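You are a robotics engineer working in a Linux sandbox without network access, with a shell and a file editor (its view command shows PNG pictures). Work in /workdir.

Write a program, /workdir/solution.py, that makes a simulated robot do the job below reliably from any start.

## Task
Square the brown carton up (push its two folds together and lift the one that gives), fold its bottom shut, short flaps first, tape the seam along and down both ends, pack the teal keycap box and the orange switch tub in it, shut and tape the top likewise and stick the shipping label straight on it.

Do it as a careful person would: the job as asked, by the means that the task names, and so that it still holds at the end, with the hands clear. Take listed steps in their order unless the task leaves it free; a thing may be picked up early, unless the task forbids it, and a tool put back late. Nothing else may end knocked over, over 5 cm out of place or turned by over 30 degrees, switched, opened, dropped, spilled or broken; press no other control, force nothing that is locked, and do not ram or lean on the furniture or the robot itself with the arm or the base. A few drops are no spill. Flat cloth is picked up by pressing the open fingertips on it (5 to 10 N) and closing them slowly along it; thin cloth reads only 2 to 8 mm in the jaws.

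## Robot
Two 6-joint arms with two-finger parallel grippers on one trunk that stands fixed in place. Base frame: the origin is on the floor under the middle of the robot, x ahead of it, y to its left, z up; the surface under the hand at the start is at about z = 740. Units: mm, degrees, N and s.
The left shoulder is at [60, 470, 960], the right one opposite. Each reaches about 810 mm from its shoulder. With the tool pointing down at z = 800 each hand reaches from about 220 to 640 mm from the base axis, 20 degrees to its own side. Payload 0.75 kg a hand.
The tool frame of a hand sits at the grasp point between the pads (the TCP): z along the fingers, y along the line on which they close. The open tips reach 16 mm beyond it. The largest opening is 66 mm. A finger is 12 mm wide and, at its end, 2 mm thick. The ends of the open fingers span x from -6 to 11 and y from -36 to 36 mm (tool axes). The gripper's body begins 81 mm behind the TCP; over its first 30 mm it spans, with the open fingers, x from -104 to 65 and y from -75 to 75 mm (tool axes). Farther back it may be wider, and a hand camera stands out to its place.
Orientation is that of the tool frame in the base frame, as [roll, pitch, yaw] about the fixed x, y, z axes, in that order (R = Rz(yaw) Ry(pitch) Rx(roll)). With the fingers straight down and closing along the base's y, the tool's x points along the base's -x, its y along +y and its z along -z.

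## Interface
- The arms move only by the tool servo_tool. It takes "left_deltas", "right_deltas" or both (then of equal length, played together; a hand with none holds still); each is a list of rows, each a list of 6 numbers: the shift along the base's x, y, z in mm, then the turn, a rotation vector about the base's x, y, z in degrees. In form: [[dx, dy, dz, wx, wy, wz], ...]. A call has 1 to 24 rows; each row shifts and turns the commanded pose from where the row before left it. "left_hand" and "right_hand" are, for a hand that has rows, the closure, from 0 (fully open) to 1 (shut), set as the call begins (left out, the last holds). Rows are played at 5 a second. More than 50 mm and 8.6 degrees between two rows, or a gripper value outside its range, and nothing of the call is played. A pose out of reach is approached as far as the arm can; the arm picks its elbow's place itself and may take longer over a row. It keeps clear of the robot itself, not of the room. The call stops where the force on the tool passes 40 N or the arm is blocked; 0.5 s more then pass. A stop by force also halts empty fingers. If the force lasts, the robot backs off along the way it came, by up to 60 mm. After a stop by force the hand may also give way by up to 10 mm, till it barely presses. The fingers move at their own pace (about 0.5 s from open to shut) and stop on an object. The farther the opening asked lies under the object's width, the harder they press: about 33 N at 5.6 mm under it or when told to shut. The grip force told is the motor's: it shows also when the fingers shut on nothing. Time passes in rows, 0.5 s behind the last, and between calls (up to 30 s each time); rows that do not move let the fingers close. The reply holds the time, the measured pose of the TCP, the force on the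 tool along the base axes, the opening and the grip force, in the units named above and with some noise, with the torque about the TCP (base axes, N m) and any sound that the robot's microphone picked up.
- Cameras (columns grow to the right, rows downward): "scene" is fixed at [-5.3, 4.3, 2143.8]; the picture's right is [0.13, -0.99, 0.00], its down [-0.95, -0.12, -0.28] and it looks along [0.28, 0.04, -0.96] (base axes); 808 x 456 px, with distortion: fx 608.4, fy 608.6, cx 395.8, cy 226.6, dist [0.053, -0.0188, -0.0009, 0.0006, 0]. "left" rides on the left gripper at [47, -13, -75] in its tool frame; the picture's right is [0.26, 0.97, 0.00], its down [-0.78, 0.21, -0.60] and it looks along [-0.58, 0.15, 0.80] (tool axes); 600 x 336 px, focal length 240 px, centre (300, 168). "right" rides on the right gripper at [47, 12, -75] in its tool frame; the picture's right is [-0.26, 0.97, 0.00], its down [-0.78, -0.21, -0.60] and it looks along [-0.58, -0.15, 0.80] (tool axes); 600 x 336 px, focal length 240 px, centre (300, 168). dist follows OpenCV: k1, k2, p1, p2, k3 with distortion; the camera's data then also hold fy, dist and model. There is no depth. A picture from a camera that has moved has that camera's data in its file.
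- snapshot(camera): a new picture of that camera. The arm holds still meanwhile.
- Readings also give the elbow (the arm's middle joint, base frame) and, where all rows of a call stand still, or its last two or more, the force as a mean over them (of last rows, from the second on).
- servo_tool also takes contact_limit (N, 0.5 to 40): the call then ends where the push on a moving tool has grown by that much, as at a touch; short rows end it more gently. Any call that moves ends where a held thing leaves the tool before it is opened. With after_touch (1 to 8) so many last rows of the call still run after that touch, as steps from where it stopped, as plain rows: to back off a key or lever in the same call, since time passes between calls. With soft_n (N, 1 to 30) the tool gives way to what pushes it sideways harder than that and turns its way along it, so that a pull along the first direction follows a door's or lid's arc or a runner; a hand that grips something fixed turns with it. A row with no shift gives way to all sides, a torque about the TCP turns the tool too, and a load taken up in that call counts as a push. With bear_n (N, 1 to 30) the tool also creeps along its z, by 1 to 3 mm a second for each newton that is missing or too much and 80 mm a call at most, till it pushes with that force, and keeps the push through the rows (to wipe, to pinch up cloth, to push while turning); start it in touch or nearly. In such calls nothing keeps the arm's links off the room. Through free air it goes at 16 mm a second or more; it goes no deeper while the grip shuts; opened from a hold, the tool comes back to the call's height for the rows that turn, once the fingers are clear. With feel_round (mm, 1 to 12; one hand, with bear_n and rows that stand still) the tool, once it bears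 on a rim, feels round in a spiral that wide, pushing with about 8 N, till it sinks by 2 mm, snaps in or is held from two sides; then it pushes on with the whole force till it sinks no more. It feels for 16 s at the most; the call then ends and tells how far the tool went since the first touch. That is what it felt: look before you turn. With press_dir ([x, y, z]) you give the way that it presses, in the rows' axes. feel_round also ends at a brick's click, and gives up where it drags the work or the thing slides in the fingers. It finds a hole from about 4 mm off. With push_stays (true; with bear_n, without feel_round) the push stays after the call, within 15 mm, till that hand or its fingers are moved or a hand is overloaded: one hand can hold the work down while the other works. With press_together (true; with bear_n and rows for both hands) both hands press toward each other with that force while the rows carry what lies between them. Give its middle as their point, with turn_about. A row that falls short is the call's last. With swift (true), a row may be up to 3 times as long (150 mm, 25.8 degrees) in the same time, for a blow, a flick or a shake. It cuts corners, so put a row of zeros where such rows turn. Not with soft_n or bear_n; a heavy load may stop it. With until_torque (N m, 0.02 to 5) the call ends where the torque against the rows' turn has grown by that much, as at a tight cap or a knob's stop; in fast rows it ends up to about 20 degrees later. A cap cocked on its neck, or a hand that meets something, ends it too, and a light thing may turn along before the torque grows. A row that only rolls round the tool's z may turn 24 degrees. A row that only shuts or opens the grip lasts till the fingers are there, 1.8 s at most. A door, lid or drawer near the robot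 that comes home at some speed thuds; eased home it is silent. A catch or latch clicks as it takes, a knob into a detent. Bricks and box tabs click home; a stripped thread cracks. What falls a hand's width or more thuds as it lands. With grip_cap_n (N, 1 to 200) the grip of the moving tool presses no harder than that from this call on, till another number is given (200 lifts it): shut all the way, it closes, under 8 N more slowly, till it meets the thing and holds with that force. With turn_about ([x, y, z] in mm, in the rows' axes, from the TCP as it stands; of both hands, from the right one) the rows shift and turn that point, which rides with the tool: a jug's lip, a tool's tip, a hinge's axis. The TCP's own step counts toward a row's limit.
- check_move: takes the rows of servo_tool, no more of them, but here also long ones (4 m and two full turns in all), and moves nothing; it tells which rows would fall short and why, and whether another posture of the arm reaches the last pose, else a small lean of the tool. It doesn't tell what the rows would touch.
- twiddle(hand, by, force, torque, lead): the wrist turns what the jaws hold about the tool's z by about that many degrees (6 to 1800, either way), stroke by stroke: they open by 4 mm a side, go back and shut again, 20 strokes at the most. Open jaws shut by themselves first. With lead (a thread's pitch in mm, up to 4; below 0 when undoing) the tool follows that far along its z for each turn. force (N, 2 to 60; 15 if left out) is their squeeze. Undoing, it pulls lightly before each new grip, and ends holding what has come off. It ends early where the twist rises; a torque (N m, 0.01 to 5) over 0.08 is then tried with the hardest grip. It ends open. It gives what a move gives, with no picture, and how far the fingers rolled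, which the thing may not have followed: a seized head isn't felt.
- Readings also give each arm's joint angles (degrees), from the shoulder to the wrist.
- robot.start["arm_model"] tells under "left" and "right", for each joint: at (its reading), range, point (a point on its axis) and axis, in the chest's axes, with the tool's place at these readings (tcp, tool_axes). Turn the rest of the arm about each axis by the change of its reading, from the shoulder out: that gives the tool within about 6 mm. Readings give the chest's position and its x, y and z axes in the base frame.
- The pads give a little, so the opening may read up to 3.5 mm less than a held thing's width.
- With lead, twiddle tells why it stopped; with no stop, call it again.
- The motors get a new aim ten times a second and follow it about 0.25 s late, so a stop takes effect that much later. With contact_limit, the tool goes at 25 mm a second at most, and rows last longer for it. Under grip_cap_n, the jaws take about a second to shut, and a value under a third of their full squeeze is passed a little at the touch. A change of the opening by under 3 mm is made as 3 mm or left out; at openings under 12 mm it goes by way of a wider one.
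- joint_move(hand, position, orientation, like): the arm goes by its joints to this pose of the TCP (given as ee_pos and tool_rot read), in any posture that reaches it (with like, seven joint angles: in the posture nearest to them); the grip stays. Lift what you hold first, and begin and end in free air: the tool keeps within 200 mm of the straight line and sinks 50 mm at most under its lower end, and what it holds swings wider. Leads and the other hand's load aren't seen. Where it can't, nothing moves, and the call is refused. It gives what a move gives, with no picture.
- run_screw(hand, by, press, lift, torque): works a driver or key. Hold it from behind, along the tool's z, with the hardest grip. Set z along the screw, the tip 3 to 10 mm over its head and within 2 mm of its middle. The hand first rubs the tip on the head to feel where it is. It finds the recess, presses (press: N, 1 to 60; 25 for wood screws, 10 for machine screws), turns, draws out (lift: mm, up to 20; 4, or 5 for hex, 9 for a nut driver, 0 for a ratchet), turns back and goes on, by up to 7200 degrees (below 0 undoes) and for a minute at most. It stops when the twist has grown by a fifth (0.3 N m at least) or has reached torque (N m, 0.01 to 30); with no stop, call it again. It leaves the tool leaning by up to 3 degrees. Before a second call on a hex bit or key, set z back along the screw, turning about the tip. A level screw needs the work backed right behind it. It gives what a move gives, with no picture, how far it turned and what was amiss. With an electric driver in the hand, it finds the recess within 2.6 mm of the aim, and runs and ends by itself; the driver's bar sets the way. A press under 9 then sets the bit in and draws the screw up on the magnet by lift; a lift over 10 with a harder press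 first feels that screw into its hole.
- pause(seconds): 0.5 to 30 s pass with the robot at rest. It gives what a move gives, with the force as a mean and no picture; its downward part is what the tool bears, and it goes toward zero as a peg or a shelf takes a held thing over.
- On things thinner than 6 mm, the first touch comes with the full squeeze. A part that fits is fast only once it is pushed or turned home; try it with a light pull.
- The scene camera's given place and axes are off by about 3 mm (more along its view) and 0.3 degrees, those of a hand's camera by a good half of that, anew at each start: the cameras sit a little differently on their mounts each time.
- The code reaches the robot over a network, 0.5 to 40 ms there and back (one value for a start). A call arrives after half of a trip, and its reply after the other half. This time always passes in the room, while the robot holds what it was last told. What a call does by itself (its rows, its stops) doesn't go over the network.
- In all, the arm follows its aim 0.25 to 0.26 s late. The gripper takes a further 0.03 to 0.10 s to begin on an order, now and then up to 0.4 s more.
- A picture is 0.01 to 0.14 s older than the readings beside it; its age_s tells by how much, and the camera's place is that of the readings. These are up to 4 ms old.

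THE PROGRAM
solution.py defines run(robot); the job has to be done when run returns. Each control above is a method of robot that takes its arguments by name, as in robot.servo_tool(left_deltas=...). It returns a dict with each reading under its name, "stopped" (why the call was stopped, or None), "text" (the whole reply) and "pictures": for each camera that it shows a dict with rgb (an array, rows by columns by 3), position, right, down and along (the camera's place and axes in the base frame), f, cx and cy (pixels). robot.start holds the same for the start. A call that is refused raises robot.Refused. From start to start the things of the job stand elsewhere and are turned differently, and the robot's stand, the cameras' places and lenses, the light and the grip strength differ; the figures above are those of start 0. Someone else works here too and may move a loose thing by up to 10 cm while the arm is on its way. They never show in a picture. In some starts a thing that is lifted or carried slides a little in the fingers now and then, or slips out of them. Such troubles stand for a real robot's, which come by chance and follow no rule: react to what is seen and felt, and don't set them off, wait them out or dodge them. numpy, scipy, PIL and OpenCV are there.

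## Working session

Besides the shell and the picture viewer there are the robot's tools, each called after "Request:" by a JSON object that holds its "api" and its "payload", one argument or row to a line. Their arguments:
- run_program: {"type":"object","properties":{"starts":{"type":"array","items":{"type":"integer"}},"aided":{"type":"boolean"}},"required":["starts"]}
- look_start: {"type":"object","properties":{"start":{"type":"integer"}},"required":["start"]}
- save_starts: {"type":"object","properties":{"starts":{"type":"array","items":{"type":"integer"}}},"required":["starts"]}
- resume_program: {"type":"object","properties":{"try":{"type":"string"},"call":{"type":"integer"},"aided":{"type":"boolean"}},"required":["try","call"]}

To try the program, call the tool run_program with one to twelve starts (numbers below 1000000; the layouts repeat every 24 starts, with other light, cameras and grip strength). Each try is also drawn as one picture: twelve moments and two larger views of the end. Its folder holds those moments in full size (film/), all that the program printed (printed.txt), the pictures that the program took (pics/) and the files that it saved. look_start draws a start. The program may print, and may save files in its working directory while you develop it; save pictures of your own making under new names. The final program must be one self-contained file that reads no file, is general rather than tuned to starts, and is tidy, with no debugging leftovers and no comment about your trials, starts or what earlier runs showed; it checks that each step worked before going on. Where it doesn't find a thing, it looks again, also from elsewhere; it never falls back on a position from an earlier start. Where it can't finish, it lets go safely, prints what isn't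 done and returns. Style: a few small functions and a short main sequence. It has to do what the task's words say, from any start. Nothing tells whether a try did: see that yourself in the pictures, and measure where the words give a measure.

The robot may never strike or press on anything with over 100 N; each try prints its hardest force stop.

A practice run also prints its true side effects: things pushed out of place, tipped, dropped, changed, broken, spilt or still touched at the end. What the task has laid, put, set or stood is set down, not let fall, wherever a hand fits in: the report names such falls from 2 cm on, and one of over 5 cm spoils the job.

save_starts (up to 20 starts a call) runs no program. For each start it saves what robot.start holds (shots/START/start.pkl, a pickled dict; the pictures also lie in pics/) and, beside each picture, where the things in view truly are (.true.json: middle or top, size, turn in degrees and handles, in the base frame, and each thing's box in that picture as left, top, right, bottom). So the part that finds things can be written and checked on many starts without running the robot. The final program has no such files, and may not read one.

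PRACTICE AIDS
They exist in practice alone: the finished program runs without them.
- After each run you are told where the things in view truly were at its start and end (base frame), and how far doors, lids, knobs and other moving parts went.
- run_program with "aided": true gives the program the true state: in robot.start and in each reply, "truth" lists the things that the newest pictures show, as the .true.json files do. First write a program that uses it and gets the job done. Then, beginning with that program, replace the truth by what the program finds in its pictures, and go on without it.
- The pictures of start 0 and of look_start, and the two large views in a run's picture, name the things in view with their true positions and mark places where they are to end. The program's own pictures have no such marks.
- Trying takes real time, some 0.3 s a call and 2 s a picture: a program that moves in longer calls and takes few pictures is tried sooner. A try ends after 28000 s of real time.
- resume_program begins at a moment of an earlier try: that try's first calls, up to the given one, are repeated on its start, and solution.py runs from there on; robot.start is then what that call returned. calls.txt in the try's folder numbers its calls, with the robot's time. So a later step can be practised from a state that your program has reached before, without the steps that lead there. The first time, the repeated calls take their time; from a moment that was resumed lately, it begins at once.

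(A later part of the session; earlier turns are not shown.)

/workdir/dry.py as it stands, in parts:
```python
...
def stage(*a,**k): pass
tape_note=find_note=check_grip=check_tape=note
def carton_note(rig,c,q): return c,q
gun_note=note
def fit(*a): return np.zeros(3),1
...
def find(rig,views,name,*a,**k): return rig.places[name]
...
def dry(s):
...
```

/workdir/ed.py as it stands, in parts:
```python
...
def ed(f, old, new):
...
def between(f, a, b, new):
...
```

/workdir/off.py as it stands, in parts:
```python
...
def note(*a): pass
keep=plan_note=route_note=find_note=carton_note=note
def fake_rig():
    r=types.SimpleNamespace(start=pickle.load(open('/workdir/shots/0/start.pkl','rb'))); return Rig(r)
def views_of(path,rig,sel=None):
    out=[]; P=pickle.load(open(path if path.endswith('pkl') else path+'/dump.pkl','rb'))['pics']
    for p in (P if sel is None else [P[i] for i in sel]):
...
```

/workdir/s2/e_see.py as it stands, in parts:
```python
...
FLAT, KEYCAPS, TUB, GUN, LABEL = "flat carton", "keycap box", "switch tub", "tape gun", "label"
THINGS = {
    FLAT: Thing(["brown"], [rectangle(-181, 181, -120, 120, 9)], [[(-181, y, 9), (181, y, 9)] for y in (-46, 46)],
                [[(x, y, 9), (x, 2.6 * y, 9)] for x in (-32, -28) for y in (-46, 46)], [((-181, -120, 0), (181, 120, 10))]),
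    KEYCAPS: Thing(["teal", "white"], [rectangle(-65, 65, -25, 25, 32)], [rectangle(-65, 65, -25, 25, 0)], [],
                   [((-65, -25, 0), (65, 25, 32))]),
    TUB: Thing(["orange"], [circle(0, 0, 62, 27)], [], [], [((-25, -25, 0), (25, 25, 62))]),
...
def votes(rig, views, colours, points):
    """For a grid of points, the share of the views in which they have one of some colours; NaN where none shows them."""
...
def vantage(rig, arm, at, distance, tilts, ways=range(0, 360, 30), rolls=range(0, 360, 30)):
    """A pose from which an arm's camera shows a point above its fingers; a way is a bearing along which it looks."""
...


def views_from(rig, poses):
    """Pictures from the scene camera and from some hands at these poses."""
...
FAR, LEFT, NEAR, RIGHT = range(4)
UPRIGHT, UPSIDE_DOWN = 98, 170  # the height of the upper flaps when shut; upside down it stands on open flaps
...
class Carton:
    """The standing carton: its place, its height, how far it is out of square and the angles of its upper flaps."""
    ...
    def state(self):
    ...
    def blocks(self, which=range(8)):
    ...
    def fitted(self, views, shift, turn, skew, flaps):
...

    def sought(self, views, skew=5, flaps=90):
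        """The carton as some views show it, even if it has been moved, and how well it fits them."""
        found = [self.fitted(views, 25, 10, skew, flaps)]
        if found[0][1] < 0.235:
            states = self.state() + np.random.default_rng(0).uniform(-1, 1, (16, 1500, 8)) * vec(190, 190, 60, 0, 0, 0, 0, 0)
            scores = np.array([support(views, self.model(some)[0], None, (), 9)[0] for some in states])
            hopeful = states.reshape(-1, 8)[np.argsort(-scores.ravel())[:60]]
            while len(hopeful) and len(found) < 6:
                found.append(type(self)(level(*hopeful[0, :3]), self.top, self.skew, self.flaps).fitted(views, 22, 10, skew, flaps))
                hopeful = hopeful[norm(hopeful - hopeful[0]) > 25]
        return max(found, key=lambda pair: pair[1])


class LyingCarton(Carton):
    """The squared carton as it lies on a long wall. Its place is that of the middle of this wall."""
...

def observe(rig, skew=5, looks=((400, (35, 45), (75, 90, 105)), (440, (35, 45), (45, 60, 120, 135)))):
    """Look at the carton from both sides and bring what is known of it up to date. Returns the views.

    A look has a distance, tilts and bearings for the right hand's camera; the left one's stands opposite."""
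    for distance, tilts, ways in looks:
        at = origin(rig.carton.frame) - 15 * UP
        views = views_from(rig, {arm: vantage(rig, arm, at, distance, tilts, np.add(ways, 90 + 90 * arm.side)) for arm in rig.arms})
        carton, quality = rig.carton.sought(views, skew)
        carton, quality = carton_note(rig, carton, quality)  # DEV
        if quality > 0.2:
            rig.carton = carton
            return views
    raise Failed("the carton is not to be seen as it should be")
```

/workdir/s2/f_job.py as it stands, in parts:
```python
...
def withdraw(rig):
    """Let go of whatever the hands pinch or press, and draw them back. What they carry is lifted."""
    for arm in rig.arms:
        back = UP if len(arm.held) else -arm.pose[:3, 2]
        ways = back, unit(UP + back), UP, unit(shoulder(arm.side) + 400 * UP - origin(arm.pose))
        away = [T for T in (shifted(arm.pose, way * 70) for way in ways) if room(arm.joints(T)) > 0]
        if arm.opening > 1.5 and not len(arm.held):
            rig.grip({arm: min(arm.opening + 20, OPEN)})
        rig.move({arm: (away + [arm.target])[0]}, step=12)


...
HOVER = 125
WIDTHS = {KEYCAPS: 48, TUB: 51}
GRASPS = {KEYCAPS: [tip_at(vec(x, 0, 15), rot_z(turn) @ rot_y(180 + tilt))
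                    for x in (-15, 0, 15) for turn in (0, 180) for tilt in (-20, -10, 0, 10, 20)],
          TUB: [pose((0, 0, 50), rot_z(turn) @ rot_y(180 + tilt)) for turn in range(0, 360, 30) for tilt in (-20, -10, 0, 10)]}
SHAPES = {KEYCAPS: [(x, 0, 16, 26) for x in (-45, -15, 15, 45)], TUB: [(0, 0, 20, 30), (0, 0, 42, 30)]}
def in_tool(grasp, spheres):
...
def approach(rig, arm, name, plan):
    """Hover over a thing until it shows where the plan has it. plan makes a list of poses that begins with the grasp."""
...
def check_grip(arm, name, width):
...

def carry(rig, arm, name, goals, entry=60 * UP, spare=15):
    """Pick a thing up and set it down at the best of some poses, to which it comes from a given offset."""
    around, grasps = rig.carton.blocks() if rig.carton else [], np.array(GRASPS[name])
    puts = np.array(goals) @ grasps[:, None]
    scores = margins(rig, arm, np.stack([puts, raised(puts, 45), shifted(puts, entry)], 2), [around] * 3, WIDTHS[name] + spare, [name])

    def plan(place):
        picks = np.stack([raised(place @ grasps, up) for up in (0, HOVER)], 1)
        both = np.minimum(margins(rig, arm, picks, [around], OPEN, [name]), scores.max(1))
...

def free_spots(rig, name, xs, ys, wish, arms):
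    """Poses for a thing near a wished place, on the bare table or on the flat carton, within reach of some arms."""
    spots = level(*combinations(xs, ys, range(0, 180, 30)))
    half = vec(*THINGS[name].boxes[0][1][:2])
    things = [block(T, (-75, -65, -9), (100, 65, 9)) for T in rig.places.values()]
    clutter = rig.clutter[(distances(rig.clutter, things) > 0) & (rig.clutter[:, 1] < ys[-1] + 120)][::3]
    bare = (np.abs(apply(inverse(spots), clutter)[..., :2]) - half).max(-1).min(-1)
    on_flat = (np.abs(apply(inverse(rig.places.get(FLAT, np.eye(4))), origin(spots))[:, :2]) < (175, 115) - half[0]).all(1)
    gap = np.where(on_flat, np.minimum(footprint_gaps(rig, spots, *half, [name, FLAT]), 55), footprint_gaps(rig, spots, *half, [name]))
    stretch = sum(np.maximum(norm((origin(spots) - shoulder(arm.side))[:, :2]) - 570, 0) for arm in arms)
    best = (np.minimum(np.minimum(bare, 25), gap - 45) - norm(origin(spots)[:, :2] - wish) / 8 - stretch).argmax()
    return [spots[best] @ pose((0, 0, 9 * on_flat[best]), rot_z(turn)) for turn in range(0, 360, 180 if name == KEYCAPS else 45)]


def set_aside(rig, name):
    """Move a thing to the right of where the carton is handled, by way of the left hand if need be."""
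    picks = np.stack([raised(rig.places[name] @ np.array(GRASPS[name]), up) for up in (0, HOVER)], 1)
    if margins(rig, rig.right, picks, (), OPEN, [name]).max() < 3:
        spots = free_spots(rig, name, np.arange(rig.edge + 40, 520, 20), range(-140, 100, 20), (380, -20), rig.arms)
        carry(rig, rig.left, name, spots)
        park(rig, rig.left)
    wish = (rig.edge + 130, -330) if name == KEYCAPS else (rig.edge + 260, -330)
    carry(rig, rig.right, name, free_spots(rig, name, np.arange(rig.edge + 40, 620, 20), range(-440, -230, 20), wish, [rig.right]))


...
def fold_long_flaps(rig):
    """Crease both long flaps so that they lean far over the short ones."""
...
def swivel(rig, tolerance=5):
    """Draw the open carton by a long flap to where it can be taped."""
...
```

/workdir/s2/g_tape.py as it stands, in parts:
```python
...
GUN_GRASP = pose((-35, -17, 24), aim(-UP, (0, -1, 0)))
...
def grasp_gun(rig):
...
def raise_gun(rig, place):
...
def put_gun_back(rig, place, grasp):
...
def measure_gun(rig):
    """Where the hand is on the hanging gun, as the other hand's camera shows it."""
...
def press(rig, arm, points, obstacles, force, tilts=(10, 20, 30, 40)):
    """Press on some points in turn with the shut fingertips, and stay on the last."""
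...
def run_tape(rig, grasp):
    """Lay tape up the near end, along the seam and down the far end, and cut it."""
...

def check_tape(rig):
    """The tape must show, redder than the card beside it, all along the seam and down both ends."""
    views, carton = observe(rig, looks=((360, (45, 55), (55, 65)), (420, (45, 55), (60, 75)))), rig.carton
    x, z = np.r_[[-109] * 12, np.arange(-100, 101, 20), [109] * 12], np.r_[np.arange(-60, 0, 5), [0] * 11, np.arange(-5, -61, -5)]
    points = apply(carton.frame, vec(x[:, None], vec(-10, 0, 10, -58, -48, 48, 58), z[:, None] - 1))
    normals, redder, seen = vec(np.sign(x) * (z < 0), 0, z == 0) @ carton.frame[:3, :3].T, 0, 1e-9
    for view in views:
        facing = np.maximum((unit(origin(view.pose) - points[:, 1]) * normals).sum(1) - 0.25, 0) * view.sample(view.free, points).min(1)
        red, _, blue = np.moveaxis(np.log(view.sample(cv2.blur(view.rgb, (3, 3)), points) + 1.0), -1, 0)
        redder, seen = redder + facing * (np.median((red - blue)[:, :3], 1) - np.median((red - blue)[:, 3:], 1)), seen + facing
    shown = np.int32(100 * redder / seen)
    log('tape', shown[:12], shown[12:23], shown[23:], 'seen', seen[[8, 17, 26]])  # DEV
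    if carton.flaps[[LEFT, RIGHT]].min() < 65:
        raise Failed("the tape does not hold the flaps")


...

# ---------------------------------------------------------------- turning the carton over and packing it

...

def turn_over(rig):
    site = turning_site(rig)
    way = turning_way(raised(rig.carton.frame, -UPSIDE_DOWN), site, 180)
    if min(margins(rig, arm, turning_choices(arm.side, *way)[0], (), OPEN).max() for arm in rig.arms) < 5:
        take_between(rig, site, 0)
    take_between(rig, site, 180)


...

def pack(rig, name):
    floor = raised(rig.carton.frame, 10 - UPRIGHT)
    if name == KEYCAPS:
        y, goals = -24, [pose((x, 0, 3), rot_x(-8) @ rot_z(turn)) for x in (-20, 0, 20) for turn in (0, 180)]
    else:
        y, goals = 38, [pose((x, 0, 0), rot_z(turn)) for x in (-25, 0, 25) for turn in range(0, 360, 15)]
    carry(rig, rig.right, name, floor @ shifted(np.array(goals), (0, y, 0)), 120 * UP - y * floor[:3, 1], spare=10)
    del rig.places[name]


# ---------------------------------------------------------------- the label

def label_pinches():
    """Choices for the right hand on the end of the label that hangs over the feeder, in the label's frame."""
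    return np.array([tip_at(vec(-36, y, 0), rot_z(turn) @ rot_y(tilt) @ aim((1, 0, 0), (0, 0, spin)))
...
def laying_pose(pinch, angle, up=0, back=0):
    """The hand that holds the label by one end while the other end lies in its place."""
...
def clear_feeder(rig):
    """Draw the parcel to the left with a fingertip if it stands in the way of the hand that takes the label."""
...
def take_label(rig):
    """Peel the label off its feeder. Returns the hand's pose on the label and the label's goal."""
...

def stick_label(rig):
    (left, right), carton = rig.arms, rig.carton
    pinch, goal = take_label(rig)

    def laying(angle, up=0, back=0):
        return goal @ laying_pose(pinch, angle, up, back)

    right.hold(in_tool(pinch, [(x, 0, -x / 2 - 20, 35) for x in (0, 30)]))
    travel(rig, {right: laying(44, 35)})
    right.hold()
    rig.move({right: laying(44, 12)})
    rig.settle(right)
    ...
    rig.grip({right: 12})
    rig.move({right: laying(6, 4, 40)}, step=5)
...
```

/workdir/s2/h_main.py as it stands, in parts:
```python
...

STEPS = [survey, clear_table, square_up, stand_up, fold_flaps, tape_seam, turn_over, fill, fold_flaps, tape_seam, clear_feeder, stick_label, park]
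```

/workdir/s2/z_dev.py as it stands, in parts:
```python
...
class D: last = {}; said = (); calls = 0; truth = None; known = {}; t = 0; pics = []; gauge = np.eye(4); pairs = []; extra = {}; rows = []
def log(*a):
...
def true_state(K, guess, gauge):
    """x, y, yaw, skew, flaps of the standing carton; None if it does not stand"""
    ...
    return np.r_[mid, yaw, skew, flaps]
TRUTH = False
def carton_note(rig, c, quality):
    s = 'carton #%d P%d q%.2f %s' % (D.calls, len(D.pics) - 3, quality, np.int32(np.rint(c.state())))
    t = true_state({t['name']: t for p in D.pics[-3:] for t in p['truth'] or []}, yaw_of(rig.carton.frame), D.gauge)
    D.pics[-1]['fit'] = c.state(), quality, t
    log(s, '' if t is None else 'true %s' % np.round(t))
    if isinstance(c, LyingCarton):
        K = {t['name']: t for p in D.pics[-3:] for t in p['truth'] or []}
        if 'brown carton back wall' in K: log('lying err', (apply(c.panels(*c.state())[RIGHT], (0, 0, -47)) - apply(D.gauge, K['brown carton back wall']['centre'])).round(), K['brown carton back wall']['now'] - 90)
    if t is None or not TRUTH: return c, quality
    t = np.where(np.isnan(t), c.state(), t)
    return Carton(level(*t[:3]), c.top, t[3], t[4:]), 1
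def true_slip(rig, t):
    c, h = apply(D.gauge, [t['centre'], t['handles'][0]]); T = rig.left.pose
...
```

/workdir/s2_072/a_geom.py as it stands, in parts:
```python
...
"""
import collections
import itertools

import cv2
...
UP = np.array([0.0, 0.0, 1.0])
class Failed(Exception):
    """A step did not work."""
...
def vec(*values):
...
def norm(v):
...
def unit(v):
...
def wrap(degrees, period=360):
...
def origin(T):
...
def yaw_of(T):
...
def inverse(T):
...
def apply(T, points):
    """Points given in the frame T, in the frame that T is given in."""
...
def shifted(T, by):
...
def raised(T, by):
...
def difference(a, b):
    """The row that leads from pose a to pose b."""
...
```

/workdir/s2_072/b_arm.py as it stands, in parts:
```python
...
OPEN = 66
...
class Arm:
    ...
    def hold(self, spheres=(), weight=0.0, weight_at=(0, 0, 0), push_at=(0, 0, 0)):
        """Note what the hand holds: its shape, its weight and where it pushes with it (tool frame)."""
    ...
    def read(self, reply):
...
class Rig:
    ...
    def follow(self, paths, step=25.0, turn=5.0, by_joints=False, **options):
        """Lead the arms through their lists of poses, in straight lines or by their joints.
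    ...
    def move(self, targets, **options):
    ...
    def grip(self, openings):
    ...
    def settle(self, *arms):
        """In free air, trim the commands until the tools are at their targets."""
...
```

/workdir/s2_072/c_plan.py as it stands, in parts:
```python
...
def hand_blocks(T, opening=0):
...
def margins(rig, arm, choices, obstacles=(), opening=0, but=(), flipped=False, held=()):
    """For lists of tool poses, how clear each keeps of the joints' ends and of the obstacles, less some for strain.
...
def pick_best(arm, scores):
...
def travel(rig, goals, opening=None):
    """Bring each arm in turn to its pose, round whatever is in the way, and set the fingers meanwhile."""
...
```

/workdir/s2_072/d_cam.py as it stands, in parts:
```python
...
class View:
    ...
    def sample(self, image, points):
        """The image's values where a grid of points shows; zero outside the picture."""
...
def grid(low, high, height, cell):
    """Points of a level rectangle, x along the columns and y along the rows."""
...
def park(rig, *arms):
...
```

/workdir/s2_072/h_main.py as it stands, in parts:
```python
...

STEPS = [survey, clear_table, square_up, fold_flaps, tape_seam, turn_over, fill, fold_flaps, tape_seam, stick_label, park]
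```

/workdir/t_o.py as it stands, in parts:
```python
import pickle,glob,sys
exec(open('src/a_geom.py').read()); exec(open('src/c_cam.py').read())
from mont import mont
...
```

```bash
cd /workdir; python3 - <<'EOF'
from ed import *
# shut carton
ed('e_see.py', '''    def sought(self, views, skew=5, flaps=90):
        """The carton as some views show it, even if it has been moved, and how well it fits them."""
        found = [self.fitted(views, 25, 10, skew, flaps)]
        if found[0][1] < 0.235:''', '''    def sought(self, views, skew=5):
        """The carton as some views show it, even if it has been moved; None if it does not fit them."""
        flaps, enough = (90, 0.2) if self.flaps.min() < 90 else (0, 0.17)
        found = [self.fitted(views, 25, 10, skew, flaps)]
        if found[0][1] < enough + 0.035:''')
ed('e_see.py', '''        return max(found, key=lambda pair: pair[1])


class Lying''', '''        carton, quality = max(found, key=lambda pair: pair[1])
        carton_note(self, carton, quality, len(views))  # DEV
        return carton if quality > enough else None


class Lying''')
between('e_see.py', 'def observe(rig, skew=5', None, '''def views_of_carton(rig, arms, distance=400, ways=(75, 90, 105)):
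    """Pictures of the carton from above and from the sides of some arms."""
    at = origin(rig.carton.frame) - 15 * UP
    return views_from(rig, {arm: vantage(rig, arm, at, distance, (35, 45), np.multiply(ways, -arm.side)) for arm in arms})


def observe(rig, skew=5):
    """Look at the carton and bring what is known of it up to date. Returns the pictures."""
    for look in ((), (440, (45, 60))):
        views = views_of_carton(rig, rig.arms, *look)
        found = rig.carton.sought(views, skew)
        if found:
            rig.carton = found
            return views
    raise Failed("the carton is not to be seen as it should be")
''')
ed('z_dev.py', '''def carton_note(rig, c, quality):
    s = 'carton #%d P%d q%.2f %s' % (D.calls, len(D.pics) - 3, quality, np.int32(np.rint(c.state())))
    t = true_state({t['name']: t for p in D.pics[-3:] for t in p['truth'] or []}, yaw_of(rig.carton.frame), D.gauge)''', '''def carton_note(old, c, quality, n):
    s = 'carton #%d P%d q%.2f %s' % (D.calls, len(D.pics) - n, quality, np.int32(np.rint(c.state())))
    t = true_state({t['name']: t for p in D.pics[-n:] for t in p['truth'] or []}, yaw_of(old.frame), D.gauge)''')
ed('z_dev.py', '''    log(s, '' if t is None else 'true %s' % np.round(t))
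''', '''    good = t is not None and quality > .235 and not (np.abs(t - c.state()) > (4, 4, 2.5, 5, 12, 8, 12, 8)).any()
    log(' ' * int(good and 0) + s, '' if t is None or good else 'true %s' % np.round(t))
''')
between('z_dev.py', '    if t is None or not TRUTH: return c, quality', 'def true_slip', '')
ed('z_dev.py', "TRUTH = False\n", "")

# tape check
between('g_tape.py', 'def check_tape(rig):', '# ---------------------------------------------------------------- turning', '''def tape_contrast(views, carton):
    """For places up the near end, along the seam and down the far end: how much redder they are than the card beside them."""
    x, z = vec(-109, -109, *range(-90, 91, 20), 109, 109), vec(-27, -14, *[0] * 10, -14, -27)
    points = apply(carton.frame, vec(x[:, None], vec(-10, 10, -58, -48, 48, 58), z[:, None] - 1))
    normals, redder, seen = vec(np.sign(x) * (z < 0), 0, z == 0) @ carton.frame[:3, :3].T, 0, 0
    for view in views:
        facing = np.maximum((unit(origin(view.pose) - points[:, 0]) * normals).sum(1) - 0.25, 0) * view.sample(view.free, points).min(1)
        red, _, blue = np.moveaxis(np.log(view.sample(cv2.blur(view.rgb, (3, 3)), points) + 1.0), -1, 0)
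        redder, seen = redder + facing * ((red - blue)[:, :2].min(1) - np.median((red - blue)[:, 2:], 1)), seen + facing
    log('tape', np.int32(100 * redder / (seen + 1e-9)), np.round(seen[[0, 1, 6, -2, -1]], 1))  # DEV
    return redder[seen > 0] / seen[seen > 0]


def check_tape(rig):
    frame = rig.carton.frame
    views = views_from(rig, {arm: vantage(rig, arm, apply(frame, (80 * arm.side, 0, -20)), 350, (45, 55),
                                          yaw_of(frame) + 90 + 90 * arm.side + vec(25, 35, 45)) for arm in rig.arms})
    shut = Carton(frame, rig.carton.top, rig.carton.skew, [90] * 4).sought(views)
    if not shut or np.any(tape_contrast(views, shut) < 0.12):
        raise Failed("the tape does not cover the seam and both ends")
    rig.carton = shut


def tape_seam(rig):
    if rig.carton.flaps[[LEFT, RIGHT]].min() < 75:
        swivel(rig, tolerance=14)
    fold_long_flaps(rig)
    park(rig, rig.right)
    place, grasp, loose = grasp_gun(rig), GUN_GRASP, rig.carton.flaps.copy()
    try:
        raise_gun(rig, place)
        grasp = measure_gun(rig)
        run_tape(rig, grasp)
    except Failed:
        withdraw(rig)
        raise
    finally:
        rig.carton.flaps = loose
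        park(rig, rig.right)
        put_gun_back(rig, place, grasp)
    check_tape(rig)


''')
ed('g_tape.py', '''def turn_over(rig):
''', '''def turn_over(rig):
    if rig.carton.top == UPRIGHT:
        return
''')

# carrying
between('f_job.py', 'def carry(rig, arm, name', 'def free_spots', '''def hover_over_carton(rig, T):
    """Bring the right hand's load to a pose over the carton and see whether that is still there. Returns how it was moved."""
    start = rig.carton.frame
    for _ in range(3):
        moved = rig.carton.frame @ inverse(start)
        travel(rig, {rig.right: moved @ T})
        found = rig.carton.sought(views_of_carton(rig, [rig.left]))
        if not found or norm(difference(rig.carton.frame, found.frame)) < 8:
            return moved
        rig.carton = found
    raise Failed("the carton does not stay in one place")


def set_down(rig, arm, name, put, entry, spare):
    rig.settle(arm)
    rig.follow({arm: [raised(put, 45), raised(put, 22)]}, step=15)
    rig.settle(arm)
    check_grip(arm, name, WIDTHS[name])
    rig.move({arm: put}, step=6)
    arm.hold()
    rig.grip({arm: min(WIDTHS[name] + spare, OPEN)})
    rig.follow({arm: [raised(put, 45), shifted(put, entry)]}, step=15)


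def carry(rig, arm, name, goals, entry=60 * UP, spare=15):
    """Pick a thing up and set it down at the best of some poses, to which it comes from a given offset."""
    around, grasps = rig.carton.blocks() if rig.carton else [], np.array(GRASPS[name])
    puts = np.array(goals) @ grasps[:, None]
    scores = margins(rig, arm, np.stack([puts, raised(puts, 45), shifted(puts, entry)], 2), [around] * 3, WIDTHS[name] + spare, [name])

    def plan(place):
        picks = np.stack([raised(place @ grasps, up) for up in (0, HOVER)], 1)
        both = np.minimum(margins(rig, arm, picks, [around], OPEN, [name]), scores.max(1))
        best = pick_best(arm, both)
        return picks[best, 0], puts[best, scores[best].argmax()]

    pick, put = approach(rig, arm, name, plan)
    grasp = inverse(rig.places[name]) @ pick
    rig.move({arm: raised(pick, 45)})
    rig.settle(arm)
    rig.move({arm: pick}, step=10)
    rig.grip({arm: 0})
    check_grip(arm, name, WIDTHS[name])
    arm.hold(in_tool(grasp, SHAPES[name]))
    place = rig.places.pop(name)
    try:
        rig.move({arm: raised(pick, 50)}, step=15)
        if rig.carton:
            put = hover_over_carton(rig, shifted(put, entry)) @ put
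        else:
            travel(rig, {arm: shifted(put, entry)})
        set_down(rig, arm, name, put, entry, spare)
        place = put @ inverse(grasp)
    except Failed:
        if len(arm.held):
            withdraw(rig)
            travel(rig, {arm: raised(pick, 60)})
            set_down(rig, arm, name, pick, 60 * UP, spare)
        raise
    finally:
        rig.places[name] = place


''')
ed('g_tape.py', '''spare=10)
    del rig.places[name]
''', '''spare=10)
    views = observe(rig)
    inside = apply(rig.carton.frame, grid((-95, -68), (95, 68), THINGS[name].patches[0][0, 2] + 5 - UPRIGHT, 4))
    log('inside', name, [16 * np.sum(votes(rig, views, [c], inside) > 0.3) for c in ('teal', 'orange')])  # DEV
    if np.sum(votes(rig, views, THINGS[name].colours[:1], inside) > 0.3) < 20:
        raise Failed(f"the {name} does not show in the carton")
    del rig.places[name]
''')
ed('h_main.py', '''            park(rig, rig.left)
            pack(rig, name)
    observe(rig)
''', '''            pack(rig, name)
''')
ed('f_job.py', '''        if arm.opening > 1.5 and not len(arm.held):
            rig.grip({arm: min(arm.opening + 20, OPEN)})
        rig.move({arm: (away + [arm.target])[0]}, step=12)
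''', '''        with contextlib.suppress(Failed):
            if arm.opening > 1.5 and not len(arm.held):
                rig.grip({arm: min(arm.opening + 20, OPEN)})
            rig.move({arm: (away + [arm.target])[0]}, step=12)
''')
ed('a_geom.py', 'import collections\n', 'import collections\nimport contextlib\n')

# label
between('g_tape.py', 'def stick_label(rig):', None, '''def lay_label(rig, pinch, goal):
    """Lay the label down from its free end, pin it with the other hand, let go and press it on all over."""
    left, right = rig.arms

    def laying(angle, up=0, back=0):
        return goal @ laying_pose(pinch, angle, up, back)

    right.hold(in_tool(pinch, [(x, 0, -x / 2 - 20, 35) for x in (0, 30)]))
    try:
        goal = hover_over_carton(rig, laying(44, 35)) @ goal
    finally:
        right.hold()
    walls = rig.carton.blocks(range(4))
    rig.move({right: laying(44, 12)})
    rig.settle(right)
    rig.follow({right: [laying(44), laying(30, back=1), laying(18, back=2), laying(6, back=3)]}, step=5, batch=4)
    press(rig, left, [apply(goal, (28, 0, 0))], walls + hand_blocks(laying(6)), 8)
    rig.grip({right: 12})
    rig.move({right: laying(6, 4, 40)}, step=5)
    rig.move({right: laying(6, 50, 60)})
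    park(rig, right)
    rig.move({left: raised(left.target, 40)})
    spots = [(0, 0), (-38, 0), (-38, 26), (0, 26), (38, 26), (38, -26), (0, -26), (-38, -26)]
    press(rig, left, [apply(goal, (x, y, 0)) for x, y in spots], walls, 8)
    rig.move({left: raised(left.target, 60)})


def label_on_carton(rig):
    """The label's pose on the carton's top; None if it is not there."""
    views, at = observe(rig), origin(rig.carton.frame)
    found = find(rig, views, LABEL, at[:2] - 70, at[:2] + 70, at[2] - 77)
    return None if found is None else inverse(rig.carton.frame) @ found


def stick_label(rig):
    found = label_on_carton(rig)
    if found is None:
        clear_feeder(rig)
        lay_label(rig, *take_label(rig))
        found = label_on_carton(rig)
    if found is None:
        raise Failed("the label is not on the carton")
    log('label', origin(found).round(), round(wrap(yaw_of(found), 180), 1))  # DEV
    if abs(wrap(yaw_of(found), 180)) > 6:
        print("Not done as asked: the label sits askew.")
''')
ed('h_main.py', "tape_seam, clear_feeder, stick_label", "tape_seam, stick_label")
EOF
python3 - <<'EOF'
s=open('/workdir/dry.py').read()
s=s.replace("def carton_note(rig,c,q): return c,q\n","carton_note=note\ndef votes(*a): return np.ones(99)\ndef label_on_carton(rig):\n    D.lab=not getattr(D,'lab',0); return None if D.lab else np.eye(4)\n")
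open('/workdir/dry.py','w').write(s)
EOF
./mk.sh; python3 dry.py 0 13 2>&1 | grep -v site | cut -c1-200
```

```text
start 0 edge 198.0
    slide clearance 31.0 6 7 [393 160 -68] [ 363   85 -100]
    plan start_long_flaps:1579 r 2
    seam [0. 0. 0.] 1 height 0
    inside keycap box [np.int64(1584), np.int64(1584)]
    inside switch tub [np.int64(1584), np.int64(1584)]
    plan start_long_flaps:1581 l -6
    seam [0. 0. 0.] 1 height 0
    feeder [0. 0. 0.] -12 -12
    plan take_label:2031 r -12
    label [0. 0. 0.] 0.0
    calls 430 cpu 18 wedge_open/l/tape gun:3
start 13 edge 194.0
    slide clearance -12.0 8 88 [ 374  175 -117] [ 314  130 -100]
    plan stand_up:1409 l 1
    seam [0. 0. 0.] 1 height 0
    plan take_between:1934 r 0
    inside keycap box [np.int64(1584), np.int64(1584)]
    inside switch tub [np.int64(1584), np.int64(1584)]
    plan start_long_flaps:1581 l -6
    seam [0. 0. 0.] 1 height 0
    feeder [0. 0. 0.] -13 -13
    plan take_label:2031 r -13
    label [0. 0. 0.] 0.0
    calls 437 cpu 19 set_down/l/flat carton:-11 carry/r/flat carton:2 take_between/r/label:2 hold_flaps/r/room:1
```

```bash
cd /workdir; sed -i 's/^tape_note=find_note=check_grip=check_tape=note/tape_note=find_note=check_grip=note\ndef check_tape(rig): rig.carton.flaps[:]=90/' dry.py; python3 dry.py 0 2>&1 | tail -4 | cut -c1-200; cp -r s2 s2_078
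```

```text
    seam [0. 0. 0.] 1 height 0
    feeder [0. 0. 0.] 8 8
    label [0. 0. 0.] 0.0
    calls 430 cpu 21 wedge_open/l/tape gun:3
```

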